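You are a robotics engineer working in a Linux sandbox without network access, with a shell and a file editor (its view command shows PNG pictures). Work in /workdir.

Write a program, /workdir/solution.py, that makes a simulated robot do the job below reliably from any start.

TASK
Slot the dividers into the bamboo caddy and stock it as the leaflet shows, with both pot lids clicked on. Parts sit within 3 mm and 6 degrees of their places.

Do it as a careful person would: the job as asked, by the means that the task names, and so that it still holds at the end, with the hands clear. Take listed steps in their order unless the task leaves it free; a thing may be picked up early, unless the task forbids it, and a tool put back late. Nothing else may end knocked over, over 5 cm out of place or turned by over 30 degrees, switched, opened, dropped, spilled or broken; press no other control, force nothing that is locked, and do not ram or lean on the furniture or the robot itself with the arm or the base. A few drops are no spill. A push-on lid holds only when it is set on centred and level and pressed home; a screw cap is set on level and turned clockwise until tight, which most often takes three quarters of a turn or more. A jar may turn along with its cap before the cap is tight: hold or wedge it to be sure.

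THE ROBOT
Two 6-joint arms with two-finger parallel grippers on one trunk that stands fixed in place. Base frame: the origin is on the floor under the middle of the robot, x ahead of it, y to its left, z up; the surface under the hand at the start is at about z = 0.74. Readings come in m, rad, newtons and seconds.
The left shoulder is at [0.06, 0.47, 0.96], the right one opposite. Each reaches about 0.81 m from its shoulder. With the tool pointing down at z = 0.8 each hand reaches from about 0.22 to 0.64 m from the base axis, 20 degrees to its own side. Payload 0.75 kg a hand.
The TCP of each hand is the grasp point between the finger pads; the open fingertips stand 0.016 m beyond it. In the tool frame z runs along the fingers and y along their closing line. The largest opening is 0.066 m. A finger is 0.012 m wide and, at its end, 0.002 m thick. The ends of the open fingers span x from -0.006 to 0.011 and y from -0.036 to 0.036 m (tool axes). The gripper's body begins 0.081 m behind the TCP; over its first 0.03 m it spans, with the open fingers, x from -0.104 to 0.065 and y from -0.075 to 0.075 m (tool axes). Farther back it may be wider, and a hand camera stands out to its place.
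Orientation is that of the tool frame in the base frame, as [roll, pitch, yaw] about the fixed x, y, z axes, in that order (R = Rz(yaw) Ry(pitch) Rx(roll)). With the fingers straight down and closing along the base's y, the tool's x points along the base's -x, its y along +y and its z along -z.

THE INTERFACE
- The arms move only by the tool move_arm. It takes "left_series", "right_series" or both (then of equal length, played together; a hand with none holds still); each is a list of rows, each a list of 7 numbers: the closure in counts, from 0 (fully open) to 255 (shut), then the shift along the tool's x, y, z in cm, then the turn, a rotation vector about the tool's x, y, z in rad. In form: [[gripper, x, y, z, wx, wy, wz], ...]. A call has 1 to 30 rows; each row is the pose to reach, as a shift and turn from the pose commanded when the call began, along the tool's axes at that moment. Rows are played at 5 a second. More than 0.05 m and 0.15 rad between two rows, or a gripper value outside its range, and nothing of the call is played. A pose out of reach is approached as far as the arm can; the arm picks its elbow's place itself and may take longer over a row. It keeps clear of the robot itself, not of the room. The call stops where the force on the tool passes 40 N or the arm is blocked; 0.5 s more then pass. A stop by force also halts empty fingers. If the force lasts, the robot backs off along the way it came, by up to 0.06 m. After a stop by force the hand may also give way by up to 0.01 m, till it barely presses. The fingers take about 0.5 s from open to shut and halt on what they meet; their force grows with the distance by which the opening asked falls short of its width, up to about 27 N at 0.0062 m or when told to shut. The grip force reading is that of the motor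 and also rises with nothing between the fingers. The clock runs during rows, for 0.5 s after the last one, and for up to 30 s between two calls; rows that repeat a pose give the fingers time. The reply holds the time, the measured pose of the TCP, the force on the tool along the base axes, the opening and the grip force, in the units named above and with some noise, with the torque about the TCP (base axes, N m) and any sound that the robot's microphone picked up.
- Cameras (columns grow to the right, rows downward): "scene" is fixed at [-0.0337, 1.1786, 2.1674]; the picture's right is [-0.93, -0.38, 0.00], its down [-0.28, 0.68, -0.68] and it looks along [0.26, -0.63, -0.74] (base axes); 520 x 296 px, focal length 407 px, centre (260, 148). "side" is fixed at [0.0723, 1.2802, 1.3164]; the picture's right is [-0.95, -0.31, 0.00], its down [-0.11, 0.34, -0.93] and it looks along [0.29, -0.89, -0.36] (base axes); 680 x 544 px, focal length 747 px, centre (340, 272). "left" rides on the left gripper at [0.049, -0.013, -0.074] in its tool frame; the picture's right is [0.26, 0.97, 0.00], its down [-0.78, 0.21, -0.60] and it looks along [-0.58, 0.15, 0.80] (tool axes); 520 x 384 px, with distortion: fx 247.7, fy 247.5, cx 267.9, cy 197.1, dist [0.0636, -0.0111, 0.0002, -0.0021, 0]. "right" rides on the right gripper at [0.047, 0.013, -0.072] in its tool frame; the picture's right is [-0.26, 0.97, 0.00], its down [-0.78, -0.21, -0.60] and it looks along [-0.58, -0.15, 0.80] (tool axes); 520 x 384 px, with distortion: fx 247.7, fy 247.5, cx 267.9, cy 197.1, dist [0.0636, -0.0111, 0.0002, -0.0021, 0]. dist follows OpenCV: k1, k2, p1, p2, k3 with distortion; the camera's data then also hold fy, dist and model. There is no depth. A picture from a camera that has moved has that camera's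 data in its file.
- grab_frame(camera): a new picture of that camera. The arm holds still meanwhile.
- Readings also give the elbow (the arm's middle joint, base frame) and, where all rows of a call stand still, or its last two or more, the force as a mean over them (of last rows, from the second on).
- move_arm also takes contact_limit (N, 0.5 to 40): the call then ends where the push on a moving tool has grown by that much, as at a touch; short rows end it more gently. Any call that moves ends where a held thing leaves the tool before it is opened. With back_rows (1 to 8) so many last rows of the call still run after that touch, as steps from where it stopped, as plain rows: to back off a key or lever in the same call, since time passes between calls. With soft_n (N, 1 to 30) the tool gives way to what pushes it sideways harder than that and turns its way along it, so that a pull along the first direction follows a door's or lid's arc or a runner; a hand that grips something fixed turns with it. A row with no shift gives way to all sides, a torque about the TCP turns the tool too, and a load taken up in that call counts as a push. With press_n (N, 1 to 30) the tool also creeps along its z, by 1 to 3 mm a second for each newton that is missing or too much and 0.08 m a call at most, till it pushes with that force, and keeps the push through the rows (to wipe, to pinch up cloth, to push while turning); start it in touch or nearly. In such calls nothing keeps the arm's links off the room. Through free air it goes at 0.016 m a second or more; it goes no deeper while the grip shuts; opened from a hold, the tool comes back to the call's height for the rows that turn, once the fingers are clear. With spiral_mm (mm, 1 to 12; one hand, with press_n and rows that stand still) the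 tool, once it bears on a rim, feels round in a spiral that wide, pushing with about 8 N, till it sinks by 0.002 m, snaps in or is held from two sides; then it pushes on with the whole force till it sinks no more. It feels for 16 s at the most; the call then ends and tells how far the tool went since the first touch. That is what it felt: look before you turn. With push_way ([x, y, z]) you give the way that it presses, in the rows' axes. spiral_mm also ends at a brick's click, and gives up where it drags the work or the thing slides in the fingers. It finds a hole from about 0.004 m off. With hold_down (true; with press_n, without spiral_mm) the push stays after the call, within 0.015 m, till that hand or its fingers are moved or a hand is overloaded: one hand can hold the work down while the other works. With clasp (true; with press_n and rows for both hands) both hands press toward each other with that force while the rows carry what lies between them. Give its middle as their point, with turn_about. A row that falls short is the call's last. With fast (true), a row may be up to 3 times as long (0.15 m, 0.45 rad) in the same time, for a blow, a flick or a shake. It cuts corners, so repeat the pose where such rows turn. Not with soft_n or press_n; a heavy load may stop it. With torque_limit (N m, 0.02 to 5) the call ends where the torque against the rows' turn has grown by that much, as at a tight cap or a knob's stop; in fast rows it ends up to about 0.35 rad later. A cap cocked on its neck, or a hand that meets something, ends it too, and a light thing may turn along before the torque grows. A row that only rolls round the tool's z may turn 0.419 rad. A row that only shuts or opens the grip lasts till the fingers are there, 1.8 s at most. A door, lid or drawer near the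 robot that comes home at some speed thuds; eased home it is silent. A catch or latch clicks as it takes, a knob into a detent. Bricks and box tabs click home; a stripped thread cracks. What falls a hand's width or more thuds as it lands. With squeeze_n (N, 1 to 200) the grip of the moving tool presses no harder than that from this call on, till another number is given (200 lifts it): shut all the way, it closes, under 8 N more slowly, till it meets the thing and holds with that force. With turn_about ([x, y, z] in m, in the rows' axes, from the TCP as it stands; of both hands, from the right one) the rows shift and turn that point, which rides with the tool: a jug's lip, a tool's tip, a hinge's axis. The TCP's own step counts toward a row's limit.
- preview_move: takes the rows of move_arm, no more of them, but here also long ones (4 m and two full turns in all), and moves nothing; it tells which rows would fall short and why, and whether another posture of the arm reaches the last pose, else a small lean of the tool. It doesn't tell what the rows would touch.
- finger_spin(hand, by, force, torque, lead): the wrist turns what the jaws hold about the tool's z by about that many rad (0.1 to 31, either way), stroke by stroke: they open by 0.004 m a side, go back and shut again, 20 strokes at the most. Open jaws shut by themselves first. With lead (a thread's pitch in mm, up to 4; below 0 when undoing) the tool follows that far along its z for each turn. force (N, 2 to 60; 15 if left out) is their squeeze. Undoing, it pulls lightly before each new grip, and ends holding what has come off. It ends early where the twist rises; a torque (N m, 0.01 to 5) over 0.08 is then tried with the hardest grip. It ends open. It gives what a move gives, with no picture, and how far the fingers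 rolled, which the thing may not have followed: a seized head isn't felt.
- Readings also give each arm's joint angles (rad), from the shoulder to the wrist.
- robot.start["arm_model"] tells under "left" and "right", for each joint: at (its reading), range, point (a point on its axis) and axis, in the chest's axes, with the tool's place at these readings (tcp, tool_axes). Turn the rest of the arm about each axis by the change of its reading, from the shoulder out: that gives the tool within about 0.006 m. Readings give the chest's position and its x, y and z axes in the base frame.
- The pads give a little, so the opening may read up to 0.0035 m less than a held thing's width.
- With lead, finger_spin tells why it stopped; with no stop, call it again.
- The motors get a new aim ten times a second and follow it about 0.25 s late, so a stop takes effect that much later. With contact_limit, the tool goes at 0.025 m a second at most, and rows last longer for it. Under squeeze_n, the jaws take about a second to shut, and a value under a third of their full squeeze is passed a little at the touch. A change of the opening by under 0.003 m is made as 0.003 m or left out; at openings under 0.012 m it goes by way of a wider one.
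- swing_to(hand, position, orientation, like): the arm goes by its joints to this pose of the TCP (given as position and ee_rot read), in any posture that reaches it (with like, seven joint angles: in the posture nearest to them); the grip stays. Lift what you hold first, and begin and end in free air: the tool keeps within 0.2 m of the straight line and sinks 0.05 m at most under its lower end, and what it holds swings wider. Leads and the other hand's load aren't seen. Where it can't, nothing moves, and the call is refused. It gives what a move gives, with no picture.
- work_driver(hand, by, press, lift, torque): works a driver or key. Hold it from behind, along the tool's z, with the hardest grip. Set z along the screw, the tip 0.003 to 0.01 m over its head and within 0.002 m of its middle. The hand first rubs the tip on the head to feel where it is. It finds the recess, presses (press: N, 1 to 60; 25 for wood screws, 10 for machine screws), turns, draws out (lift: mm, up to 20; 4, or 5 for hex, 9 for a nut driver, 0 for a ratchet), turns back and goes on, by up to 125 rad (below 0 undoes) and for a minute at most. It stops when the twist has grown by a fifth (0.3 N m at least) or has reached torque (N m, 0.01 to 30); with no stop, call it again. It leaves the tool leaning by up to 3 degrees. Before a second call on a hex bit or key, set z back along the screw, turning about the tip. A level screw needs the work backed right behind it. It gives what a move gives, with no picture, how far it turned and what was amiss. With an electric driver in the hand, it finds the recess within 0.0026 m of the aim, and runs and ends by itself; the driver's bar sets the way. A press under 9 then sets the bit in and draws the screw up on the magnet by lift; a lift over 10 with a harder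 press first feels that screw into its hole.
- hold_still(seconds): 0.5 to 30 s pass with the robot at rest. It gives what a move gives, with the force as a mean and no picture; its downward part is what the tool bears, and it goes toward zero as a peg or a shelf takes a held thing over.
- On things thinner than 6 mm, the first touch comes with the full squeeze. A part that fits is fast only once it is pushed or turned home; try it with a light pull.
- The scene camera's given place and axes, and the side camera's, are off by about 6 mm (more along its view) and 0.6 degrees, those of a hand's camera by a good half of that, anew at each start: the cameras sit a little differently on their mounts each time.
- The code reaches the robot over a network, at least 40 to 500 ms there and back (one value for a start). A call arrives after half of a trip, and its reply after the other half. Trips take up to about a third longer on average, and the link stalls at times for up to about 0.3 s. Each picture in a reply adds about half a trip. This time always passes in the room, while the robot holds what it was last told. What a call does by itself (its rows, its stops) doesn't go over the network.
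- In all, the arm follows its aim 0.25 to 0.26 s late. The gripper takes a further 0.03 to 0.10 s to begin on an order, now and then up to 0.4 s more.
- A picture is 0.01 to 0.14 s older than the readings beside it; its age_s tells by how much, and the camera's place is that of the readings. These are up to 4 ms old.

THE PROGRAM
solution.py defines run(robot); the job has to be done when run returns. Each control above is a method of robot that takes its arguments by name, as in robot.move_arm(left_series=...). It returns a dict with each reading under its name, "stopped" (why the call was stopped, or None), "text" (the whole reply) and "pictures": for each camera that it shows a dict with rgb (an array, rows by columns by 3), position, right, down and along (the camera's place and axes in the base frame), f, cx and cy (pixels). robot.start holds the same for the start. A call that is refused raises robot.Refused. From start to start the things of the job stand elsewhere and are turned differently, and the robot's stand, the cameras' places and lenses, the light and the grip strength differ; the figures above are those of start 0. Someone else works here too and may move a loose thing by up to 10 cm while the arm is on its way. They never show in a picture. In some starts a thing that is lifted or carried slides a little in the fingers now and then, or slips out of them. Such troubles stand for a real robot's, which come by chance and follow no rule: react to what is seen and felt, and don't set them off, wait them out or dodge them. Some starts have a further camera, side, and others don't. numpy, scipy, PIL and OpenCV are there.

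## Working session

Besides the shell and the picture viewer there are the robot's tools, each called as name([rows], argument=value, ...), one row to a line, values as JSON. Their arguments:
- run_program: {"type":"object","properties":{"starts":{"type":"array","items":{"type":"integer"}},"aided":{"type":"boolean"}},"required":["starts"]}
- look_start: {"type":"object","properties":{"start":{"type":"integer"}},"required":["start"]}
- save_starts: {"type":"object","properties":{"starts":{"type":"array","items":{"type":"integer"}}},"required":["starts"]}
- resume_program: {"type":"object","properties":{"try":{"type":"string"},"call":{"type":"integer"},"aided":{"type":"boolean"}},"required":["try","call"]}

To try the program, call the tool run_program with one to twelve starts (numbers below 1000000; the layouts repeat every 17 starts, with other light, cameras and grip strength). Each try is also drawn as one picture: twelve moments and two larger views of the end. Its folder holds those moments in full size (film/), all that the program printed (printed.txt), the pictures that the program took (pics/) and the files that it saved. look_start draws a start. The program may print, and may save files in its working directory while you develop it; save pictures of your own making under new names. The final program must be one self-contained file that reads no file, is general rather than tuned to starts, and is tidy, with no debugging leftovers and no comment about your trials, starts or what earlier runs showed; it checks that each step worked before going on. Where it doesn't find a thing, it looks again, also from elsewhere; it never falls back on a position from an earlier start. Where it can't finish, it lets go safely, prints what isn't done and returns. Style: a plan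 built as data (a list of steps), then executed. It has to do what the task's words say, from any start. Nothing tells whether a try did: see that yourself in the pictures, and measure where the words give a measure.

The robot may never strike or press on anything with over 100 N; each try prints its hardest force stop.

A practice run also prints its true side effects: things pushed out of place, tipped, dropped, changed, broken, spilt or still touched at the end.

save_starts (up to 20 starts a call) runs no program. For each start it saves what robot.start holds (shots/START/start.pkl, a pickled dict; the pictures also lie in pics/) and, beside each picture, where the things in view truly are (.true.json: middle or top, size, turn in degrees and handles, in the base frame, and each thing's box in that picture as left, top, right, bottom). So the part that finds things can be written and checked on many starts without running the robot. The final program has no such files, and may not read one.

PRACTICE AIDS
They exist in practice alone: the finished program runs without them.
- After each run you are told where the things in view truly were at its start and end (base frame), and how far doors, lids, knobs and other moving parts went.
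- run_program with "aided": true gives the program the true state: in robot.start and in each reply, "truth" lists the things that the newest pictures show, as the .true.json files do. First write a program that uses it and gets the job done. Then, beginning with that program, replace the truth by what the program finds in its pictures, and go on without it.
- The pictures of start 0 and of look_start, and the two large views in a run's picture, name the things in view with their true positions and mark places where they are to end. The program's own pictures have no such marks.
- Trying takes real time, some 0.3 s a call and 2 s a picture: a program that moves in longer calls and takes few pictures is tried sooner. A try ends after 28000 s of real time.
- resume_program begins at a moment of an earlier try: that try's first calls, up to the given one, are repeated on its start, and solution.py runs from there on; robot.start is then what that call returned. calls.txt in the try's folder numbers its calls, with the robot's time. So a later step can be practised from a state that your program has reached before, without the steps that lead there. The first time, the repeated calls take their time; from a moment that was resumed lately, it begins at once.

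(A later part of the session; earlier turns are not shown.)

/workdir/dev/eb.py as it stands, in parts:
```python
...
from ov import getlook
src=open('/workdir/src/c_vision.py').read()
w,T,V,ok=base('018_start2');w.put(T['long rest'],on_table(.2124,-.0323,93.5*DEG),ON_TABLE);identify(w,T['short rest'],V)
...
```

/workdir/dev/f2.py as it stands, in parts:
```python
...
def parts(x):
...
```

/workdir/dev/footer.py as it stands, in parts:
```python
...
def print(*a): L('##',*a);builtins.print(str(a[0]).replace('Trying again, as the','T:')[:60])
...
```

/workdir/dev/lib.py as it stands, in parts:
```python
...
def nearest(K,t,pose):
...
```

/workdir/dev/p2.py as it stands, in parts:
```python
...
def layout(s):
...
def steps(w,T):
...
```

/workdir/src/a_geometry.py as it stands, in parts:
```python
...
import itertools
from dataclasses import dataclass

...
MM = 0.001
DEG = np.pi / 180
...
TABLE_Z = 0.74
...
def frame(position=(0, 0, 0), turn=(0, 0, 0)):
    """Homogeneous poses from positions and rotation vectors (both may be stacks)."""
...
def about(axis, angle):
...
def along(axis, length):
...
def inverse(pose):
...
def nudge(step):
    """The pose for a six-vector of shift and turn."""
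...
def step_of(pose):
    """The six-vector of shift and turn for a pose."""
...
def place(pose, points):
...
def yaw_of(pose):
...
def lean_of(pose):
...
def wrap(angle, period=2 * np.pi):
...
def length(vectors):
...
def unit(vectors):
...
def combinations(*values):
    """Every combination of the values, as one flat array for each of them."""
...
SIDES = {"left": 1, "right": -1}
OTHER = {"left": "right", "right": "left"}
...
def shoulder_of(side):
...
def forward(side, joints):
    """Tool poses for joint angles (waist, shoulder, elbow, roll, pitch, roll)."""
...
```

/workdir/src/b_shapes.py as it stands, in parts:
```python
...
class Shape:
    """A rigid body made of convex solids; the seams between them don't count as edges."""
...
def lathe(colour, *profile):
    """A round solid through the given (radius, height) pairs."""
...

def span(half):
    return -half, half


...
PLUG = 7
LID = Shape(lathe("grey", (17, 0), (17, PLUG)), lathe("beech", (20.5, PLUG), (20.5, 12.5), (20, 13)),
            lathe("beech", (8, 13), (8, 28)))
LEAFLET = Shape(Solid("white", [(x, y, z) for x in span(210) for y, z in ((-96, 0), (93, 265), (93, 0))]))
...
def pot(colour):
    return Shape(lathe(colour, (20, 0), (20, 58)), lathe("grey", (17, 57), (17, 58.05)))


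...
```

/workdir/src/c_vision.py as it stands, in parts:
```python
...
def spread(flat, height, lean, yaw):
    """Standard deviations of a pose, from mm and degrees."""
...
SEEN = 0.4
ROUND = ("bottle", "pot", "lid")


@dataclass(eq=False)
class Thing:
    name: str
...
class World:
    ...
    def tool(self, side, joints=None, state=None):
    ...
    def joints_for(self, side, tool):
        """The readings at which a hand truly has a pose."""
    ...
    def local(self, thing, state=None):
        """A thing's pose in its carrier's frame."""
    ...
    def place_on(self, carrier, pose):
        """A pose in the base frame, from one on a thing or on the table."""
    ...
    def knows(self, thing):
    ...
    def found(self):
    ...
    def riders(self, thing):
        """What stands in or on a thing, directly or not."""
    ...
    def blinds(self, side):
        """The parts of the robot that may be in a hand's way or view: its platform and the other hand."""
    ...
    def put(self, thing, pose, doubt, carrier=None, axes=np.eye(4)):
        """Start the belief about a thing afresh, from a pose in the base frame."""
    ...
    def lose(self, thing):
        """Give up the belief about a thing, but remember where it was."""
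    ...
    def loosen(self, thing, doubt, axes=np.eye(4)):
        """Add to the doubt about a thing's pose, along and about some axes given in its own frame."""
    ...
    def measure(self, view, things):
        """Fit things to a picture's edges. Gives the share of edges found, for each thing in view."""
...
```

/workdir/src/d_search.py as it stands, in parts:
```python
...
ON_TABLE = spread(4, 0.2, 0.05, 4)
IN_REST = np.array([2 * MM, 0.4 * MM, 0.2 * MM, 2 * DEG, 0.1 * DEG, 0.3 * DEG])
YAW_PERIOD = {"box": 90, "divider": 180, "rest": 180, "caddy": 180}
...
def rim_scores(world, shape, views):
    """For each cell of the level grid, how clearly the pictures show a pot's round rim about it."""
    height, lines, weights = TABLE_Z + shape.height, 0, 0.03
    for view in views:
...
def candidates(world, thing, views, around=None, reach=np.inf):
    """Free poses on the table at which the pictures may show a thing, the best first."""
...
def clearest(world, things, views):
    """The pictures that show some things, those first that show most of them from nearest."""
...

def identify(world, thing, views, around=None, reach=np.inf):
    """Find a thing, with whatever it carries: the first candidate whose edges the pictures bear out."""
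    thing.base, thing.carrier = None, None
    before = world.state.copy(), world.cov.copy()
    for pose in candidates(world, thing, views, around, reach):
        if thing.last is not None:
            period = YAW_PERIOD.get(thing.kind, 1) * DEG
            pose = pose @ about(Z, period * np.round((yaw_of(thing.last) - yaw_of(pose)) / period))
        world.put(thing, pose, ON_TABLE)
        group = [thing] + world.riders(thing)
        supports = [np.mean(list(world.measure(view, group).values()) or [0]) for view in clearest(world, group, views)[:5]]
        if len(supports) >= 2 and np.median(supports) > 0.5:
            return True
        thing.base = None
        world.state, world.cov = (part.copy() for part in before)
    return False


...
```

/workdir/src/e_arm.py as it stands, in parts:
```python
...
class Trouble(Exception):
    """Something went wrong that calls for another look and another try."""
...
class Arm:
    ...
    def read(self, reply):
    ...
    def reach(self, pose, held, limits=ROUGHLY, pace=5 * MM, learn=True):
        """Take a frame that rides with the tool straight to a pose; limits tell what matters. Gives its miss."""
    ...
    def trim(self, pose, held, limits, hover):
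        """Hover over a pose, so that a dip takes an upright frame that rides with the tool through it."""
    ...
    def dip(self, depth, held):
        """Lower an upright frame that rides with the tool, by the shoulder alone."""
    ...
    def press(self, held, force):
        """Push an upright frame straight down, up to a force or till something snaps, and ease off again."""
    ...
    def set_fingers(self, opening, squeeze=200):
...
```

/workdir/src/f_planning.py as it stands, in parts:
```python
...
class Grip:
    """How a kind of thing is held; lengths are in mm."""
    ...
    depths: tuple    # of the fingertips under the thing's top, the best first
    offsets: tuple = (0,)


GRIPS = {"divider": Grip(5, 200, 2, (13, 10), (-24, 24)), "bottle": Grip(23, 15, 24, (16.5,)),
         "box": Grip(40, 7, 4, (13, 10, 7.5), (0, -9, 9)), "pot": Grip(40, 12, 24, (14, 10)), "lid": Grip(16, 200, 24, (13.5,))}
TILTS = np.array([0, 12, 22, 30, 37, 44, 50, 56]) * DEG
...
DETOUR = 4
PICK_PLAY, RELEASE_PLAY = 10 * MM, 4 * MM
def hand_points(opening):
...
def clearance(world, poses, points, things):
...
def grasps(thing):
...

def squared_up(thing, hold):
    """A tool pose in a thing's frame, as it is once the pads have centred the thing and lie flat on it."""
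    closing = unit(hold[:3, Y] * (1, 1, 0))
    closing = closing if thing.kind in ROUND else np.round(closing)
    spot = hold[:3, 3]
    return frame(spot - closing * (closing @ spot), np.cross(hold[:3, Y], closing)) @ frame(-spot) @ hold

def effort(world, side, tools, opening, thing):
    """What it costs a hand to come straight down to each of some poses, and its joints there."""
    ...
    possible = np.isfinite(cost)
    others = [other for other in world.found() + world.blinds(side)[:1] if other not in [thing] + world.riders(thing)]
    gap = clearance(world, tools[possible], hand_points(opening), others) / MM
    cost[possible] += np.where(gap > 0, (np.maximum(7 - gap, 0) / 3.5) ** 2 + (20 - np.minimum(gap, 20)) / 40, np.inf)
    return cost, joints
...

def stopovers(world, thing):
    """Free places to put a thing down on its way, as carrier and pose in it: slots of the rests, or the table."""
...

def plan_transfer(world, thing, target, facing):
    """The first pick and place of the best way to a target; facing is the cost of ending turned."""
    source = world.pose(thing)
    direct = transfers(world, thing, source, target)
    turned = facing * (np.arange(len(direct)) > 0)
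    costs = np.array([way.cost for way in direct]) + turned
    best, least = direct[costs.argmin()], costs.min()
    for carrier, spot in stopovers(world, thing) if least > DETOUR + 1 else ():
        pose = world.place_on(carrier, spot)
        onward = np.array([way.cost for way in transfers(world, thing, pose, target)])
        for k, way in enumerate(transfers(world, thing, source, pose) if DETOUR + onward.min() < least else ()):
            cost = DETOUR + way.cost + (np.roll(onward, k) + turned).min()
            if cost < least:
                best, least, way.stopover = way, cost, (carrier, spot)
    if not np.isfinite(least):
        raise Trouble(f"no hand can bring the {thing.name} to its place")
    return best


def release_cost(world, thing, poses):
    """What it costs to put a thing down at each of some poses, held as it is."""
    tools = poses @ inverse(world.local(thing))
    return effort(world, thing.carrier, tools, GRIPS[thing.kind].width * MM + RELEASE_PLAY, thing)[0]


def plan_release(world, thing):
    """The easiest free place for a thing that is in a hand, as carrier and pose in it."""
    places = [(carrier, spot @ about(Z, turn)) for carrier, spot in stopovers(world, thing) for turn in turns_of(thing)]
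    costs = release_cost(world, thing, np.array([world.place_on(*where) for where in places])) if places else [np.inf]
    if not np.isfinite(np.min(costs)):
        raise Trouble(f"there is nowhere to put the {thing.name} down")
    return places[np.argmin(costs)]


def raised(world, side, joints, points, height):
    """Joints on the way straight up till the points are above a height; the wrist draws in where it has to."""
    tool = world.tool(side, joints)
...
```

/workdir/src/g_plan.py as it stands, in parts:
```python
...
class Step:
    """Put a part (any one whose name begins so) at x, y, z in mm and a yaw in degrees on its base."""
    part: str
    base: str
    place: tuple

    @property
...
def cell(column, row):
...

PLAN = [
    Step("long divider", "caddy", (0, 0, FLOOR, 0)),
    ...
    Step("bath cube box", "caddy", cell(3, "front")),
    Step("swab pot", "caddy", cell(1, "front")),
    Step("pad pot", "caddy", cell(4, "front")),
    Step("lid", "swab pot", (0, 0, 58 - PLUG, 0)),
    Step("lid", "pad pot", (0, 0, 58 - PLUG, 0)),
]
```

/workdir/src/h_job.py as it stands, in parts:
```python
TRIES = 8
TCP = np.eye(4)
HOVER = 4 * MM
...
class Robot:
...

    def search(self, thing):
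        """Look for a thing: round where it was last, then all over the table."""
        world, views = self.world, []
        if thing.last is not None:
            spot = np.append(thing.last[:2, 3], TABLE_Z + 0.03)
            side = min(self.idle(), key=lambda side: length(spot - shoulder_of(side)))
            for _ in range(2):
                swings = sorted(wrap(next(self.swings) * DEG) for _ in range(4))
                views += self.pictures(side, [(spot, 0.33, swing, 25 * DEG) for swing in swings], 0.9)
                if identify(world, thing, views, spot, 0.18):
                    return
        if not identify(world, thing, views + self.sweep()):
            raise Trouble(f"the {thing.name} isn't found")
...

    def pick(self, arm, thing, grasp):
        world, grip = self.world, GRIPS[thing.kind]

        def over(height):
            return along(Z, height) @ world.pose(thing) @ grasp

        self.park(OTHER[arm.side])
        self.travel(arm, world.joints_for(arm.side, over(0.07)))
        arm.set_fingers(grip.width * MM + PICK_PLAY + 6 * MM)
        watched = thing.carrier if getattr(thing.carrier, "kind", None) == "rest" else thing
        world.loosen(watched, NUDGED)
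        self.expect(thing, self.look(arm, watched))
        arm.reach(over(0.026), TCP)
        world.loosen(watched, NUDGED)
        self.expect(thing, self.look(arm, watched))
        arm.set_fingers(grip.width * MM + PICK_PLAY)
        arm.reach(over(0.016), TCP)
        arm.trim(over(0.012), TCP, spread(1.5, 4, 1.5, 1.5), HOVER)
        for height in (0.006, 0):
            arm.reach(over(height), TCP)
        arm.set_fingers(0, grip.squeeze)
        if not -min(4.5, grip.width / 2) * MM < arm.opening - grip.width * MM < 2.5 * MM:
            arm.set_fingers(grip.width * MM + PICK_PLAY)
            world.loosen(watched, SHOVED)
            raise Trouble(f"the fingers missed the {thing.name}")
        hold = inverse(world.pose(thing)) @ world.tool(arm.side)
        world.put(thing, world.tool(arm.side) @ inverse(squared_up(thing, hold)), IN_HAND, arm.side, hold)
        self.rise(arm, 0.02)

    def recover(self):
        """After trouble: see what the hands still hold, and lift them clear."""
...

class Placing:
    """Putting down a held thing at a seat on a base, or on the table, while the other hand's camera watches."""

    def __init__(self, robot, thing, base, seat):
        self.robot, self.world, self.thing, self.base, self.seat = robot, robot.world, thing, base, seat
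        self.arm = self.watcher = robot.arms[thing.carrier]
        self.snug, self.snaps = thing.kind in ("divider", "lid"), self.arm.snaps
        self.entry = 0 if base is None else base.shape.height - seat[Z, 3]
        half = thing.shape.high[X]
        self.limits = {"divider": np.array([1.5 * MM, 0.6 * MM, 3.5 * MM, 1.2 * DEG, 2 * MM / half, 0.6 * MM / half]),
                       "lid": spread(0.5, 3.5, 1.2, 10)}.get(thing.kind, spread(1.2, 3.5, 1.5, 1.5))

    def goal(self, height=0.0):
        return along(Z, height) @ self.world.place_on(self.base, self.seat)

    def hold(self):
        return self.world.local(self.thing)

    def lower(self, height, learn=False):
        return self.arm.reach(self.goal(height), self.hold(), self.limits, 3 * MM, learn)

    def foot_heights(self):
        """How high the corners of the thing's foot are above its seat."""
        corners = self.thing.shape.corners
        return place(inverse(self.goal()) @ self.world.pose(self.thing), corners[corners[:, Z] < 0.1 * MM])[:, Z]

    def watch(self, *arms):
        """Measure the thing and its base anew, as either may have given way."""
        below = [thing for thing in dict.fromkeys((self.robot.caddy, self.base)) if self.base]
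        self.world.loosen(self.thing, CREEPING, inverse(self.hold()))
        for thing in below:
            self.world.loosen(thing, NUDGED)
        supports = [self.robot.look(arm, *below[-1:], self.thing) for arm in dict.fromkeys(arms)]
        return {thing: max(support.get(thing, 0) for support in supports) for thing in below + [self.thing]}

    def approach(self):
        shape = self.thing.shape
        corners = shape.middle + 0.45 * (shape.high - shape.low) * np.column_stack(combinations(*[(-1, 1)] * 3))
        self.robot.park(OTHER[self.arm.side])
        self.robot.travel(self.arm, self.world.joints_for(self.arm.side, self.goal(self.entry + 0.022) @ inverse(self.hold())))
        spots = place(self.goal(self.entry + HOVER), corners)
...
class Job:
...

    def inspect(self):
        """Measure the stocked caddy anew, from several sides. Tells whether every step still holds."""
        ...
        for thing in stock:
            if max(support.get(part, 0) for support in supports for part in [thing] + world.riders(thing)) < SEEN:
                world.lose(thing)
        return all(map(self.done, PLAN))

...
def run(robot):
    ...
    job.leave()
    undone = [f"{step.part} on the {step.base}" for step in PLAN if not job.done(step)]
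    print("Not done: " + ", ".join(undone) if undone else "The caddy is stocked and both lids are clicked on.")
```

```bash
cd /workdir && cp -r src /tmp/src_019 && python - <<'EOF'
import re
def sub(f,a,b,n=1):
    s=open(f).read();assert s.count(a)==n,(f,a,s.count(a));open(f,'w').write(s.replace(a,b))
f='src/b_shapes.py'
sub(f,'''def span(half):''','''def lid_top(z):
    """The disc and the knob of a lid that lies on a rim at a height."""
    return lathe("beech", (20.5, z), (20.5, z + 5.5), (20, z + 6)), lathe("beech", (8, z + 6), (8, z + 21))


def span(half):''')
sub(f,'''LID = Shape(lathe("grey", (17, 0), (17, PLUG)), lathe("beech", (20.5, PLUG), (20.5, 12.5), (20, 13)),
            lathe("beech", (8, 13), (8, 28)))''','''RIM = 58
LID = Shape(lathe("grey", (17, 0), (17, PLUG)), *lid_top(PLUG))''')
sub(f,'''    return Shape(lathe(colour, (20, 0), (20, 58)), lathe("grey", (17, 57), (17, 58.05)))
''','''    return Shape(lathe(colour, (20, 0), (20, RIM)), lathe("grey", (17, RIM - 1), (17, RIM + 0.05)))


def closed_pot(colour):
    return Shape(lathe(colour, (20, 0), (20, RIM)), *lid_top(RIM))
''')
f='src/c_vision.py'
sub(f,'ROUND = ("bottle", "pot", "lid")','ROUND = ("bottle", "pot", "closed pot", "lid")')
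f='src/d_search.py'
sub(f,'height, lines, weights = TABLE_Z + shape.height, 0, 0.03','height, lines, weights = TABLE_Z + RIM * MM, 0, 0.03')
sub(f,'''def identify(world, thing, views, around=None, reach=np.inf):
    """Find a thing, with whatever it carries: the first candidate whose edges the pictures bear out."""
    thing.base, thing.carrier = None, None
    before = world.state.copy(), world.cov.copy()
    for pose in candidates(world, thing, views, around, reach):
        if thing.last is not None:
            period = YAW_PERIOD.get(thing.kind, 1) * DEG
            pose = pose @ about(Z, period * np.round((yaw_of(thing.last) - yaw_of(pose)) / period))
        world.put(thing, pose, ON_TABLE)
        group = [thing] + world.riders(thing)
        supports = [np.mean(list(world.measure(view, group).values()) or [0]) for view in clearest(world, group, views)[:5]]
        if len(supports) >= 2 and np.median(supports) > 0.5:
            return True
        thing.base = None
        world.state, world.cov = (part.copy() for part in before)
    return False
''','''def confirm(world, thing, views, pose, doubt, carrier=None):
    """Believe that a thing, with whatever it carries, is about at a pose, if the pictures' edges bear that out."""
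    before = world.state.copy(), world.cov.copy()
    if thing.last is not None:
        period = YAW_PERIOD.get(thing.kind, 1) * DEG
        pose = pose @ about(Z, period * np.round((yaw_of(thing.last) - yaw_of(pose)) / period))
    world.put(thing, pose, doubt, carrier)
    group = [thing] + world.riders(thing)
    supports = [np.mean(list(world.measure(view, group).values()) or [0]) for view in clearest(world, group, views)[:5]]
    if len(supports) >= 2 and np.median(supports) > 0.5:
        return True
    thing.base, thing.carrier = None, None
    world.state, world.cov = before
    return False


def identify(world, thing, views, around=None, reach=np.inf):
    """Find a thing on the table: the first candidate that is confirmed."""
    return any(confirm(world, thing, views, pose, ON_TABLE) for pose in candidates(world, thing, views, around, reach))
''')
sub(f,'''IN_REST =''','''SEATED = spread(2.5, 1.5, 1, 3)
IN_REST =''')
f='src/f_planning.py'
sub(f,'''    offsets: tuple = (0,)


GRIPS = {"divider": Grip(5, 200, 2, (13, 10), (-24, 24)), "bottle": Grip(23, 15, 24, (16.5,)),
         "box": Grip(40, 7, 4, (13, 10, 7.5), (0, -9, 9)), "pot": Grip(40, 12, 24, (14, 10)), "lid": Grip(16, 200, 24, (13.5,))}''',
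'''    offsets: tuple = (0,)  # of the fingertips from the thing's middle
    drops: tuple = (0,)    # how far it may slide down its compartment where the fingers have no room to follow
    skews: tuple = (0,)    # degrees by which the fingers may be off square, to fetch it nearer


KNOB = Grip(16, 200, 24, (13.5,))
GRIPS = {"divider": Grip(5, 200, 2, (13, 10), (-24, 24)), "bottle": Grip(23, 15, 24, (16.5,)),
         "box": Grip(40, 7, 4, (13, 10, 7.5), (0, -9, 9), (0, 7, 14), (0, -14, 14, -28, 28)),
         "pot": Grip(40, 12, 24, (14, 10), drops=(0, 7, 14)), "lid": KNOB, "closed pot": KNOB}''')
sub(f,'''def squared_up(thing, hold):
    """A tool pose in a thing's frame, as it is once the pads have centred the thing and lie flat on it."""
    closing = unit(hold[:3, Y] * (1, 1, 0))
    closing = closing if thing.kind in ROUND else np.round(closing)
''','''def width_across(thing, hold):
    """How wide a thing is between the fingers, for a tool pose in its frame."""
    return GRIPS[thing.kind].width * MM * (1 if thing.kind in ROUND else np.abs(hold[:2, Y]).sum())


def squared_up(thing, hold, opening):
    """A tool pose in a thing's frame, as it is once the pads have centred it and, by the opening, lie flat on it."""
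    closing = unit(hold[:3, Y] * (1, 1, 0))
    if thing.kind not in ROUND and opening < (GRIPS[thing.kind].width + 1.5) * MM:
        closing = np.round(closing)
''')
sub(f,'''def effort(world, side, tools, opening, thing):''','''def neighbours(world, side, thing):
    """What stands round a thing that a hand takes or puts down."""
    return [other for other in world.found() + world.blinds(side)[:1] if other not in [thing] + world.riders(thing)]


def effort(world, side, tools, opening, thing):''')
sub(f,'''    others = [other for other in world.found() + world.blinds(side)[:1] if other not in [thing] + world.riders(thing)]
    gap = clearance(world, tools[possible], hand_points(opening), others) / MM
''','''    gap = clearance(world, tools[possible], hand_points(opening), neighbours(world, side, thing)) / MM
''')
s=open(f).read()
i,j=s.index('@dataclass\nclass Transfer'),s.index('def stopovers')
s=s[:i]+'''def taking(world, side, tools, thing):
    return effort(world, side, tools, GRIPS[thing.kind].width * MM + PICK_PLAY, thing)


def leaving(world, side, tools, thing):
    """What it costs a hand to let go of a thing at each of some poses, its joints there, and the drop that this takes."""
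    grip = GRIPS[thing.kind]
    drops = np.array(grip.drops) * MM
    costs, joints = effort(world, side, along(Z, drops) @ tools[..., None, :, :], grip.width * MM + RELEASE_PLAY, thing)
    costs += drops / (7 * MM)
    return costs.min(-1), joints[..., 0, :], drops[costs.argmin(-1)]


@dataclass
class Transfer:
    """One pick and place: the thing ends at its target, turned about its own axis by turn."""
    cost: float
    side: str = None
    grasp: np.ndarray = None
    turn: float = 0.0
    stopover: tuple = None   # carrier and pose in it, where the thing can't go straight to its place


def turns_of(thing):
    return np.arange(GRIPS[thing.kind].headings) * 2 * np.pi / GRIPS[thing.kind].headings


def transfers(world, thing, source, target):
    """The best way from one pose to another, for each turn at the target that the thing's symmetry allows."""
    holds, awkward = grasps(thing)
    best = [Transfer(np.inf)] * len(holds)
    for side in SIDES:
        first, start = taking(world, side, source @ holds, thing)
        if not np.isfinite(first).any():
            continue
        last, ends, _ = leaving(world, side, target @ holds, thing)
        for k, turn in enumerate(turns_of(thing)):
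            end = np.roll(ends, -k, 0)
            lean = lean_of(forward(side, (start + end) / 2) @ inverse(holds))
            cost = (awkward + first + np.roll(last, -k, 0) + 0.1 * np.abs(end - start).max(-1)
                    + np.where(lean < 25 * DEG, (lean / (20 * DEG)) ** 2, np.inf))
            pick = np.unravel_index(cost.argmin(), cost.shape)
            if cost[pick] < best[k].cost:
                best[k] = Transfer(cost[pick], side, holds[pick], turn)
    return best


def easiest_skew(world, thing):
    """By how much the fingers had best be off square, for a thing whose faces are hard to get at."""
    (holds, awkward), skews = grasps(thing), np.array(GRIPS[thing.kind].skews) * DEG
    costs = [min((taking(world, side, world.pose(thing) @ about(Z, skew) @ holds, thing)[0] + awkward).min() for side in SIDES)
             + (DETOUR + abs(skew) / (14 * DEG) if skew else 0) for skew in skews]
    return skews[np.argmin(costs)]


'''+s[j:]
i,j=s.index('def plan_transfer'),s.index('def plan_release')
s=s[:i]+'''def plan_transfer(world, thing, target, facing):
    """The first pick and place of the best way to a target; facing is the cost of ending turned."""
    skew = easiest_skew(world, thing)
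    source = world.pose(thing) @ about(Z, skew)
    direct = transfers(world, thing, source, target)
    turned = facing * (np.arange(len(direct)) > 0)
    costs = np.array([way.cost for way in direct]) + turned + (np.inf if skew else 0)
    best, least = direct[costs.argmin()], costs.min()
    for carrier, spot in stopovers(world, thing) if least > DETOUR + 1 else ():
        pose = world.place_on(carrier, spot)
        onward = np.array([way.cost for way in transfers(world, thing, pose, target)])
        for k, way in enumerate(transfers(world, thing, source, pose) if DETOUR + onward.min() < least else ()):
            cost = DETOUR + way.cost + (np.roll(onward, k) + turned).min()
            if cost < least:
                best, least, way.stopover = way, cost, (carrier, spot)
    if not np.isfinite(least):
        raise Trouble(f"no hand can bring the {thing.name} to its place")
    best.grasp, best.turn = about(Z, skew) @ best.grasp, best.turn - skew
    return best


def release_cost(world, thing, poses):
    """What it costs to put a thing down at each of some poses, held as it is, and the drops."""
    costs, joints, drops = leaving(world, thing.carrier, poses @ inverse(world.local(thing)), thing)
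    return costs + np.abs(joints - world.joints[thing.carrier]).max(-1), drops


def release_opening(world, thing, least):
    """The opening that leaves the fingers as far from a held thing as from its neighbours."""
    side, openings = thing.carrier, least + np.arange(RELEASE_PLAY, 0.018, 2 * MM)
    gaps = [clearance(world, world.tool(side)[None], hand_points(opening), neighbours(world, side, thing))[0]
            for opening in openings]
    return openings[np.minimum(gaps, (openings - least) / 2).argmax()]


'''+s[j:]
s=s.replace("costs = release_cost(world, thing, np.array([world.place_on(*where) for where in places])) if places else [np.inf]","costs = release_cost(world, thing, np.array([world.place_on(*where) for where in places]))[0] if places else [np.inf]")
open(f,'w').write(s)
f='src/g_plan.py'
sub(f,'''    """Put a part (any one whose name begins so) at x, y, z in mm and a yaw in degrees on its base."""
    part: str
    base: str
    place: tuple
''','''    """Put a part (any one whose name begins so) at x, y, z in mm and a yaw in degrees on its base, within so many mm."""
    part: str
    base: str
    place: tuple
    within: float = field(default=2, compare=False)
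''')
sub(f,'''    Step("swab pot", "caddy", cell(1, "front")),
    Step("pad pot", "caddy", cell(4, "front")),
    Step("lid", "swab pot", (0, 0, 58 - PLUG, 0)),
    Step("lid", "pad pot", (0, 0, 58 - PLUG, 0)),
''','''    Step("swab pot", "caddy", cell(1, "front"), within=LOOSELY),
    Step("pad pot", "caddy", cell(4, "front"), within=LOOSELY),
    # Pressing a lid home shifts its pot, so each pot is centred by the knob afterwards.
    Step("lid", "swab pot", (0, 0, RIM - PLUG, 0)),
    Step("swab pot", "caddy", cell(1, "front")),
    Step("lid", "pad pot", (0, 0, RIM - PLUG, 0)),
    Step("pad pot", "caddy", cell(4, "front")),
''')
sub(f,'''PLAN = [''','''TOLERANCE, LOOSELY = 3, 6
PLAN = [''')
sub('src/a_geometry.py','import dataclass','import dataclass, field')

f='src/h_job.py'
sub(f,'''    def search(self, thing):
        """Look for a thing: round where it was last, then all over the table."""
        world, views = self.world, []
        if thing.last is not None:
            spot = np.append(thing.last[:2, 3], TABLE_Z + 0.03)
            side = min(self.idle(), key=lambda side: length(spot - shoulder_of(side)))
            for _ in range(2):
                swings = sorted(wrap(next(self.swings) * DEG) for _ in range(4))
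                views += self.pictures(side, [(spot, 0.33, swing, 25 * DEG) for swing in swings], 0.9)
                if identify(world, thing, views, spot, 0.18):
                    return
''','''    def circle(self, pose, distance):
        """Pictures of a place from four sides, other ones each time."""
        spot = np.append(pose[:2, 3], TABLE_Z + 0.03)
        side = min(self.idle(), key=lambda side: length(spot - shoulder_of(side)))
        swings = sorted(wrap(next(self.swings) * DEG) for _ in range(4))
        return self.pictures(side, [(spot, distance, swing, 25 * DEG) for swing in swings], 0.89)

    def search(self, thing, base=None, seat=None):
        """Look for a thing: at its seat if it was last near that, round where it was last, then all over the table."""
        world, views = self.world, []
        if thing.last is not None:
            if base and length((world.place_on(base, seat) - thing.last)[:2, 3]) < 0.04:
                views += self.circle(thing.last, 0.2)
                if confirm(world, thing, views, world.place_on(base, seat), SEATED, base):
                    return
            for _ in range(2):
                views += self.circle(thing.last, 0.33)
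                if identify(world, thing, views, thing.last[:3, 3], 0.18):
                    return
''')
s=open(f).read()
i,j=s.index('    def pick(self'),s.index('    def recover')
s=s[:i]+'''    def pick(self, arm, thing, grasp):
        world, grip, width = self.world, GRIPS[thing.kind], width_across(thing, grasp)

        def over(height):
            return along(Z, height) @ world.pose(thing) @ grasp

        self.park(OTHER[arm.side])
        self.travel(arm, world.joints_for(arm.side, over(0.07)))
        arm.set_fingers(width + PICK_PLAY + 6 * MM)
        watched = thing.carrier if getattr(thing.carrier, "kind", None) == "rest" else thing
        world.loosen(watched, NUDGED)
        self.expect(thing, self.look(arm, watched))
        arm.set_fingers(width + PICK_PLAY)
        arm.reach(over(0.026), TCP)
        world.loosen(watched, NUDGED)
        self.expect(thing, self.look(arm, watched))
        arm.reach(over(0.016), TCP)
        arm.trim(over(0.012), TCP, spread(1.5, 4, 1.5, 1.5), HOVER)
        for height in (0.006, 0):
            arm.reach(over(height), TCP)
        arm.set_fingers(0, grip.squeeze)
        if not max(grip.width - 4.5, grip.width / 2) * MM < arm.opening < width + 2.5 * MM:
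            arm.set_fingers(width + PICK_PLAY)
            world.loosen(watched, SHOVED)
            raise Trouble(f"the fingers missed the {thing.name}")
        hold = inverse(world.pose(thing)) @ world.tool(arm.side)
        world.put(thing, world.tool(arm.side) @ inverse(squared_up(thing, hold, arm.opening)), IN_HAND, arm.side, hold)

'''+s[j:]
i=s.index('class Placing')
s=s[:i]+'''class Placing:
    """Putting down a held thing at a seat on a base, or on the table, while the other hand's camera watches."""

    def __init__(self, robot, thing, base, seat):
        self.robot, self.world, self.thing, self.base, self.seat = robot, robot.world, thing, base, seat
        self.arm = self.watcher = robot.arms[thing.carrier]
        self.snug, self.snaps = bool(base) and thing.kind in ("divider", "lid"), self.arm.snaps
        self.entry, self.drop = 0 if base is None else base.shape.height - seat[Z, 3], 0
        half = thing.shape.high[X]
        self.limits = {"divider": np.array([1.5 * MM, 0.6 * MM, 3.5 * MM, 1.2 * DEG, 2 * MM / half, 0.6 * MM / half]),
                       "lid": spread(0.5, 3.5, 1.2, 10)}.get(thing.kind, spread(1.2, 3.5, 1.5, 1.5))

    def goal(self, height=0.0):
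        return along(Z, height) @ self.world.place_on(self.base, self.seat)

    def hold(self):
        return self.world.local(self.thing)

    def miss(self):
        return step_of(inverse(self.goal()) @ self.world.pose(self.thing))

    def lower(self, height, learn=False):
        return self.arm.reach(self.goal(height), self.hold(), self.limits, 3 * MM, learn)

    def foot_heights(self):
        """How high the corners of the thing's foot are above its seat."""
        corners = self.thing.shape.corners
        return place(nudge(self.miss()), corners[corners[:, Z] < 0.1 * MM])[:, Z]

    def inside(self):
        """Whether the thing's foot is past the rim of its seat."""
        miss = self.miss()
        return (self.foot_heights().max() < self.entry - (1 if self.thing.kind == "lid" else 4) * MM
                and length(miss[:2]) < 0.01 and abs(miss[5]) < 15 * DEG)

    def watch(self, *arms):
        """Measure the thing and its base anew, as either may have given way."""
        below = [thing for thing in dict.fromkeys((self.robot.caddy, self.base)) if self.base]
        self.world.loosen(self.thing, CREEPING, inverse(self.hold()))
        for thing in below:
            self.world.loosen(thing, NUDGED)
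        supports = [self.robot.look(arm, *below[-1:], self.thing) for arm in dict.fromkeys(arms)]
        return {thing: max(support.get(thing, 0) for support in supports) for thing in below + [self.thing]}

    def approach(self):
        """Bring the thing over its seat, unless it is in there already, and the other hand's camera beside it."""
        shape = self.thing.shape
        if not self.inside():
            self.robot.rise(self.arm, 0.02)
            self.robot.park(OTHER[self.arm.side])
            self.robot.travel(self.arm, self.world.joints_for(self.arm.side, self.goal(self.entry + 0.022) @ inverse(self.hold())))
        corners = shape.middle + 0.45 * (shape.high - shape.low) * np.column_stack(combinations(*[(-1, 1)] * 3))
        spots = place(self.goal(self.entry / 2 if self.inside() else self.entry + HOVER), corners)
        self.watcher = self.robot.face(OTHER[self.arm.side], spots, 0.19, 0, 45 * DEG) or self.arm
        support = self.watch(self.arm, self.watcher)
        if self.base:
            self.robot.expect(self.base if self.base.kind == "rest" else self.robot.caddy, support)
        (cost,), (self.drop,) = release_cost(self.world, self.thing, self.goal()[None])
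        if not np.isfinite(cost):
            raise Trouble(f"the {self.thing.name} has slid too far in the fingers")

    def enter(self):
        """Get the thing's foot past the rim, trying a little to the side where it catches."""
        for aside in SEARCH:
            self.lower(self.entry + HOVER + 3 * MM, learn=True)
            for _ in range(3):
                crossing = self.goal(self.entry - MM) @ frame((*aside, 0))
                self.arm.trim(crossing, self.hold(), self.limits, HOVER + MM)
                before = self.miss()
                if self.snug:
                    self.watch(self.watcher)
                if length((self.miss() - before) / self.limits) < 0.9:
                    break
            self.arm.dip(self.foot_heights().max() - self.entry + 4 * MM, self.hold())
            if self.thing.kind != "lid":
                self.lower(self.entry - 9 * MM)
            self.watch(self.watcher)
            if self.snapped() or self.inside():
                return
            self.lower(self.entry + 0.012)
            self.watch(self.arm, self.watcher)
        raise Trouble(f"the {self.thing.name} doesn't go in")

    def slide_home(self):
        """Lower a divider down its grooves, with a light push if it stays high."""
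        for height in (18 * MM, 9 * MM):
            if height < self.miss()[Z] - 3 * MM:
                self.lower(height)
                self.watch(self.watcher)
        for force in (0, 12, 12, 16):
            self.lower(-1.5 * MM)
            if force:
                self.arm.press(self.hold(), force)
            self.watch(self.watcher)
            if self.miss()[Z] < 2.5 * MM:
                return
            if force:
                self.lower(self.miss()[Z] + 6 * MM)
        raise Trouble(f"the {self.thing.name} sticks on its way down")

    def set_down(self):
        """Lower a loose thing onto the middle of its seat, and again if it then is high or off that."""
        for tries in range(4):
            self.lower(self.drop + HOVER + 2 * MM)
            if self.base:
                self.arm.trim(self.goal(self.drop + MM), self.hold(), spread(0.7, 3, 1.5, 1.5), HOVER)
            self.arm.dip(max(self.foot_heights().min() - self.drop + MM, 0), self.hold())
            self.watch(self.watcher)
            low = self.foot_heights().min() < self.drop + 4 * MM
            if low and (self.base is None or length(self.miss()[:2]) < (1.1 + 0.2 * tries) * MM):
                return
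        if not low:
            raise Trouble(f"the {self.thing.name} sticks on its way down")

    def snapped(self):
        return self.arm.snaps > self.snaps

    def click_on(self):
        """Press a lid home; where it doesn't snap, let it settle level between the fingers and press again."""
        for force in (28, 32, 34):
            if not self.snapped():
                self.arm.press(self.hold(), force)
            if self.snapped():
                return
            self.arm.set_fingers(self.arm.opening + RELEASE_PLAY)
            self.arm.set_fingers(0, KNOB.squeeze)
            self.watch(self.watcher)
            if self.foot_heights().max() < MM:
                return
            if not self.inside():
                break
        raise Trouble(f"the {self.thing.name} doesn't click on")

    def join(self):
        """A lid that is clicked on is one thing with its pot, which the hand now holds by the knob."""
        world, pot = self.world, self.base
        pose = frame((*(self.world.pose(self.thing) - self.goal())[:2, 3], 0)) @ world.pose(pot)
        world.things.remove(self.thing)
        pot.kind, pot.shape = "closed pot", closed_pot(pot.colour)
        world.put(pot, pose, IN_HAND + CREEPING, self.arm.side, inverse(pose) @ world.tool(self.arm.side))

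    def let_go(self):
        """Open the fingers, lift them and see that the thing stays. Grooves leave a divider no choice of place."""
        world, thing = self.world, self.thing
        pose = self.goal() @ nudge(self.miss() * (1, 1, 0, 0, 0, 1) * (not self.snug))
        self.arm.set_fingers(release_opening(world, thing, max(GRIPS[thing.kind].width * MM, self.arm.opening)))
        world.put(thing, pose, IN_GROOVE if self.snug else LET_GO, self.base)
        self.robot.rise(self.arm, 0.025)
        if self.base:
            world.loosen(self.base, NUDGED)
        supports = [self.robot.look(arm, thing).get(thing, 0) for arm in dict.fromkeys((self.arm, self.watcher))]
        if max(supports) < SEEN:
            world.lose(thing)
            raise Trouble(f"the {thing.name} isn't where it was put")

    def run(self):
        closing = self.snug and self.thing.kind == "lid"
        self.approach()
        try:
            if self.base and not self.inside():
                self.enter()
            (self.click_on if closing else self.slide_home if self.snug else self.set_down)()
        except Trouble:
            if not (closing and self.snapped()):
                raise
        self.join() if closing else self.let_go()


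class Job:
    """Carries out steps of the plan, each till the pictures show it done."""

    def __init__(self, robot):
        self.robot, self.world, self.parts = robot, robot.world, {}

    def part_for(self, step):
        """The thing that a step is about; of several alike, the nearest."""
        if step not in self.parts:
            target = self.world.place_on(self.robot.named[step.base], step.seat)
            spare = [thing for thing in self.world.things
                     if thing.name.startswith(step.part) and thing not in self.parts.values()]
            self.parts[step] = min(spare, key=lambda thing: length((self.world.pose(thing) - target)[:3, 3])
                                   if self.world.knows(thing) else np.inf)
        return self.parts[step]

    def done(self, step, within):
        thing, base = self.parts.get(step), self.robot.named[step.base]
        if step.part == "lid":
            return base.kind == "closed pot"
        if thing is None or thing.carrier is not base:
            return False
        pose = inverse(step.seat) @ self.world.local(thing)
        turned = 0 if thing.kind in ROUND else abs(wrap(yaw_of(pose), YAW_PERIOD[thing.kind] * DEG))
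        return length(pose[:3, 3]) < within * MM and max(lean_of(pose), turned) < 2 * within * DEG

    def locate(self, thing):
        """Search for a thing that is lost, or for what it stands in."""
        if thing.base is None:
            step = next((step for step, part in self.parts.items() if part is thing), None)
            self.robot.search(thing, *(self.robot.named[step.base], step.seat) if step else ())
        elif not self.world.knows(thing):
            self.locate(thing.carrier)

    def advance(self, step, troubles):
        """Bring a step's part to its place, or a stage nearer to it."""
        world, base = self.world, self.robot.named[step.base]
        for needed in (self.robot.caddy, base):
            self.locate(needed)
        thing, target = self.part_for(step), world.place_on(base, step.seat)
        if not world.knows(thing):
            return self.locate(thing)
        if thing.carrier in SIDES:
            costs, _ = release_cost(world, thing, target @ about(Z, turns_of(thing)))
            again = troubles % 3 != 2 and np.isfinite(costs.min())
            carrier, seat = (base, step.seat @ about(Z, turns_of(thing)[costs.argmin()])) if again else plan_release(world, thing)
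        else:
            way = plan_transfer(world, thing, target, 0)
            carrier, seat = way.stopover or (base, step.seat)
            seat = seat @ about(Z, way.turn)
            self.robot.pick(self.robot.arms[way.side], thing, way.grasp)
        Placing(self.robot, thing, carrier, seat).run()

    def carry_out(self, step):
        """Work at a step till it is done; after some tries, a part that stands loosely in its place will do for now."""
        troubles = 0
        for tries in itertools.count():
            if self.done(step, step.within if tries < 3 else LOOSELY):
                return
            if tries == TRIES or troubles == TROUBLES:
                raise Trouble(f"the {step.part} could not be put in its place")
            try:
                self.advance(step, troubles)
            except Trouble as trouble:
                print(f"Trying again, as {trouble}.")
                troubles += 1
                self.robot.recover()

'''+s[s.index('    def inspect'):]
s=s.replace("TRIES = 8\n","TRIES, TROUBLES = 14, 6\n")
s=s.replace('''            if max(support.get(part, 0) for support in supports for part in [thing] + world.riders(thing)) < SEEN:''','''            if max(support.get(thing, 0) for support in supports) < SEEN:''')
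s=s.replace("return all(map(self.done, PLAN))","return all(self.done(step, step.within) for step in PLAN)")
s=s.replace('''    undone = [f"{step.part} on the {step.base}" for step in PLAN if not job.done(step)]''','''    undone = [f"{step.part} on the {step.base}" for step in dict.fromkeys(PLAN) if not job.done(step, TOLERANCE)]''')
open(f,'w').write(s)
EOF
cd dev && cat > p5.py <<'EOF'
from p2 import *
for s in map(int,sys.argv[1:]):
    w,T=layout(s);o=[];t0=time.process_time()
    for st,t,tg in steps(w,T):
        if os.environ.get('KIND',t.kind)!=t.kind: continue
        try:
            way=plan_transfer(w,t,tg,0);o.append('%s %s%.1f%s'%(t.name[:3],way.side[0],way.cost,'*' if way.stopover else ''))
        except Trouble: o.append(t.name[:3]+' INF')
    for n in('swab pot','pad pot'):
        T[n].kind,T[n].shape='closed pot',closed_pot(T[n].colour)
    w.things[:]=[t for t in w.things if t.kind!='lid'];o.append('| re:')
    for t in w.riders(T['caddy']):
        if t.kind!='divider': o.append('%.1f'%min(x.cost for x in transfers(w,t,w.pose(t),w.pose(t))))
    print(s,' '.join(o),'cpu',round(time.process_time()-t0),flush=True)
EOF
(python p5.py 3 12 0 & python p5.py 4 15 16; wait)
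```

```text
3 lon r1.8 sho l6.9 sho l3.6 sho l2.4 sha r0.2 con r0.7 sho r1.3 lot r3.0 sho r4.1 bat r7.1 swa l0.1* pad l3.1 lid r0.8 lid l1.4 | re: 0.2 0.8 1.5 0.5 9.3 inf 0.9 1.8 cpu 111
missing 4 pot lid
4 lon l1.6 sho l1.3* sho l1.3* sho l2.2 sha l3.4 con r0.9 sho r2.0 lot r1.7 sho r5.0 bat r6.6 swa l0.8* pad l1.2 lid l4.5 | re: 0.5 1.1 0.8 0.2 10.1 6.1 1.6 0.8 cpu 194
15 lon r1.3 sho l1.3* sho l1.3* sho l1.4* sha r0.9 con r0.5 sho r0.4 lot r0.1 sho r3.1 bat r2.6 swa l7.5 pad l1.2 lid l5.2 lid l1.4 | re: 1.2 0.6 0.4 0.2 6.8 4.9 2.0 0.4 cpu 61
12 lon l1.4 sho l1.5 sho l2.9 sho l1.2* sha l0.3 con r1.1 sho r0.7 lot r0.4 sho l3.2* bat r2.6 swa l0.7 pad l3.2 lid l0.6 lid l2.1 | re: 0.5 1.0 1.2 0.6 5.8 4.8 0.3 0.3 cpu 167
16 lon l1.1 sho l2.9 sho l1.5 sho l1.3 sha r1.5 con r2.5 sho r3.5 lot l0.9 sho l3.7 bat r0.1* swa l4.3 pad l0.7 lid l1.6 lid l0.6 | re: 1.0 0.6 0.4 0.2 4.9 4.8 1.8 0.3 cpu 139
0 lon l1.3 sho l5.2 sho l1.8 sho l1.5 sha r0.5 con r1.0 sho r1.7 lot r2.8 sho l4.2 bat r0.1* swa l7.0 pad l0.8 lid l2.3 lid l0.6 | re: 0.4 0.8 0.4 0.2 7.6 4.8 1.4 0.4 cpu 156
```

```bash
cd /workdir && wc -l src/*.py && sed -n '/^def taking/,/^def raised/p' src/f_planning.py
```

```text
  140 src/a_geometry.py
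  163 src/b_shapes.py
  434 src/c_vision.py
  186 src/d_search.py
  163 src/e_arm.py
  290 src/f_planning.py
   41 src/g_plan.py
  472 src/h_job.py
 1889 total
def taking(world, side, tools, thing):
    return effort(world, side, tools, GRIPS[thing.kind].width * MM + PICK_PLAY, thing)


def leaving(world, side, tools, thing):
    """What it costs a hand to let go of a thing at each of some poses, its joints there, and the drop that this takes."""
    grip = GRIPS[thing.kind]
    drops = np.array(grip.drops) * MM
    costs, joints = effort(world, side, along(Z, drops) @ tools[..., None, :, :], grip.width * MM + RELEASE_PLAY, thing)
    costs += drops / (7 * MM)
    return costs.min(-1), joints[..., 0, :], drops[costs.argmin(-1)]


@dataclass
class Transfer:
    """One pick and place: the thing ends at its target, turned about its own axis by turn."""
    cost: float
    side: str = None
    grasp: np.ndarray = None
    turn: float = 0.0
    stopover: tuple = None   # carrier and pose in it, where the thing can't go straight to its place


def turns_of(thing):
    return np.arange(GRIPS[thing.kind].headings) * 2 * np.pi / GRIPS[thing.kind].headings


def transfers(world, thing, source, target):
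    """The best way from one pose to another, for each turn at the target that the thing's symmetry allows."""
    holds, awkward = grasps(thing)
    best = [Transfer(np.inf)] * len(holds)
    for side in SIDES:
        first, start = taking(world, side, source @ holds, thing)
        if not np.isfinite(first).any():
            continue
        last, ends, _ = leaving(world, side, target @ holds, thing)
        for k, turn in enumerate(turns_of(thing)):
            end = np.roll(ends, -k, 0)
            lean = lean_of(forward(side, (start + end) / 2) @ inverse(holds))
            cost = (awkward + first + np.roll(last, -k, 0) + 0.1 * np.abs(end - start).max(-1)
                    + np.where(lean < 25 * DEG, (lean / (20 * DEG)) ** 2, np.inf))
            pick = np.unravel_index(cost.argmin(), cost.shape)
            if cost[pick] < best[k].cost:
                best[k] = Transfer(cost[pick], side, holds[pick], turn)
    return best


def easiest_skew(world, thing):
    """By how much the fingers had best be off square, for a thing whose faces are hard to get at."""
    (holds, awkward), skews = grasps(thing), np.array(GRIPS[thing.kind].skews) * DEG
    costs = [min((taking(world, side, world.pose(thing) @ about(Z, skew) @ holds, thing)[0] + awkward).min() for side in SIDES)
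             + (DETOUR + abs(skew) / (14 * DEG) if skew else 0) for skew in skews]
    return skews[np.argmin(costs)]


def stopovers(world, thing):
    """Free places to put a thing down on its way, as carrier and pose in it: slots of the rests, or the table."""
    if thing.kind == "divider":
        slots = [(rest, frame((0, y * MM, REST_FLOOR * MM))) for rest in world.found() if rest.kind == "rest"
                 for y in ((0,) if rest.shape is LONG_REST else (-REST_PITCH, 0, REST_PITCH))]
        return [(rest, slot) for rest, slot in slots if (rest is not thing.carrier)
                and all(length((other.base - slot)[:3, 3]) > 0.02 for other in world.riders(rest))]
    x, y = combinations(np.arange(0.26, 0.6, 0.01), np.arange(-0.45, 0.45, 0.01))
    spots = np.column_stack([x, y, np.full(len(x), TABLE_Z + 8 * MM)])
    room = np.min([other.shape.distance(place(inverse(world.pose(other)), spots))
                   for other in world.found() if other is not thing], 0)
    far = np.hypot(x - SHOULDER[X], np.abs(y) + SHOULDER[Y]) - 2 * np.minimum(room, 0.06) + (room < 0.034)
    places = []
    while len(places) < 8 and far.min() < 1:
        best = far.argmin()
        places.append(best)
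        far += length(spots - spots[best]) < 0.05
    return [(None, on_table(x[i], y[i], yaw * DEG)) for i in places for yaw in ((0, 30, 60) if thing.kind == "box" else (0,))]


def plan_transfer(world, thing, target, facing):
    """The first pick and place of the best way to a target; facing is the cost of ending turned."""
    skew = easiest_skew(world, thing)
    source = world.pose(thing) @ about(Z, skew)
    direct = transfers(world, thing, source, target)
    turned = facing * (np.arange(len(direct)) > 0)
    costs = np.array([way.cost for way in direct]) + turned + (np.inf if skew else 0)
    best, least = direct[costs.argmin()], costs.min()
    for carrier, spot in stopovers(world, thing) if least > DETOUR + 1 else ():
        pose = world.place_on(carrier, spot)
        onward = np.array([way.cost for way in transfers(world, thing, pose, target)])
        for k, way in enumerate(transfers(world, thing, source, pose) if DETOUR + onward.min() < least else ()):
            cost = DETOUR + way.cost + (np.roll(onward, k) + turned).min()
            if cost < least:
                best, least, way.stopover = way, cost, (carrier, spot)
    if not np.isfinite(least):
        raise Trouble(f"no hand can bring the {thing.name} to its place")
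    best.grasp, best.turn = about(Z, skew) @ best.grasp, best.turn - skew
    return best


def release_cost(world, thing, poses):
    """What it costs to put a thing down at each of some poses, held as it is, and the drops."""
    costs, joints, drops = leaving(world, thing.carrier, poses @ inverse(world.local(thing)), thing)
    return costs + np.abs(joints - world.joints[thing.carrier]).max(-1), drops


def release_opening(world, thing, least):
    """The opening that leaves the fingers as far from a held thing as from its neighbours."""
    side, openings = thing.carrier, least + np.arange(RELEASE_PLAY, 0.018, 2 * MM)
    gaps = [clearance(world, world.tool(side)[None], hand_points(opening), neighbours(world, side, thing))[0]
            for opening in openings]
    return openings[np.minimum(gaps, (openings - least) / 2).argmax()]


def plan_release(world, thing):
    """The easiest free place for a thing that is in a hand, as carrier and pose in it."""
    places = [(carrier, spot @ about(Z, turn)) for carrier, spot in stopovers(world, thing) for turn in turns_of(thing)]
    costs = release_cost(world, thing, np.array([world.place_on(*where) for where in places]))[0] if places else [np.inf]
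    if not np.isfinite(np.min(costs)):
        raise Trouble(f"there is nowhere to put the {thing.name} down")
    return places[np.argmin(costs)]


def raised(world, side, joints, points, height):
```

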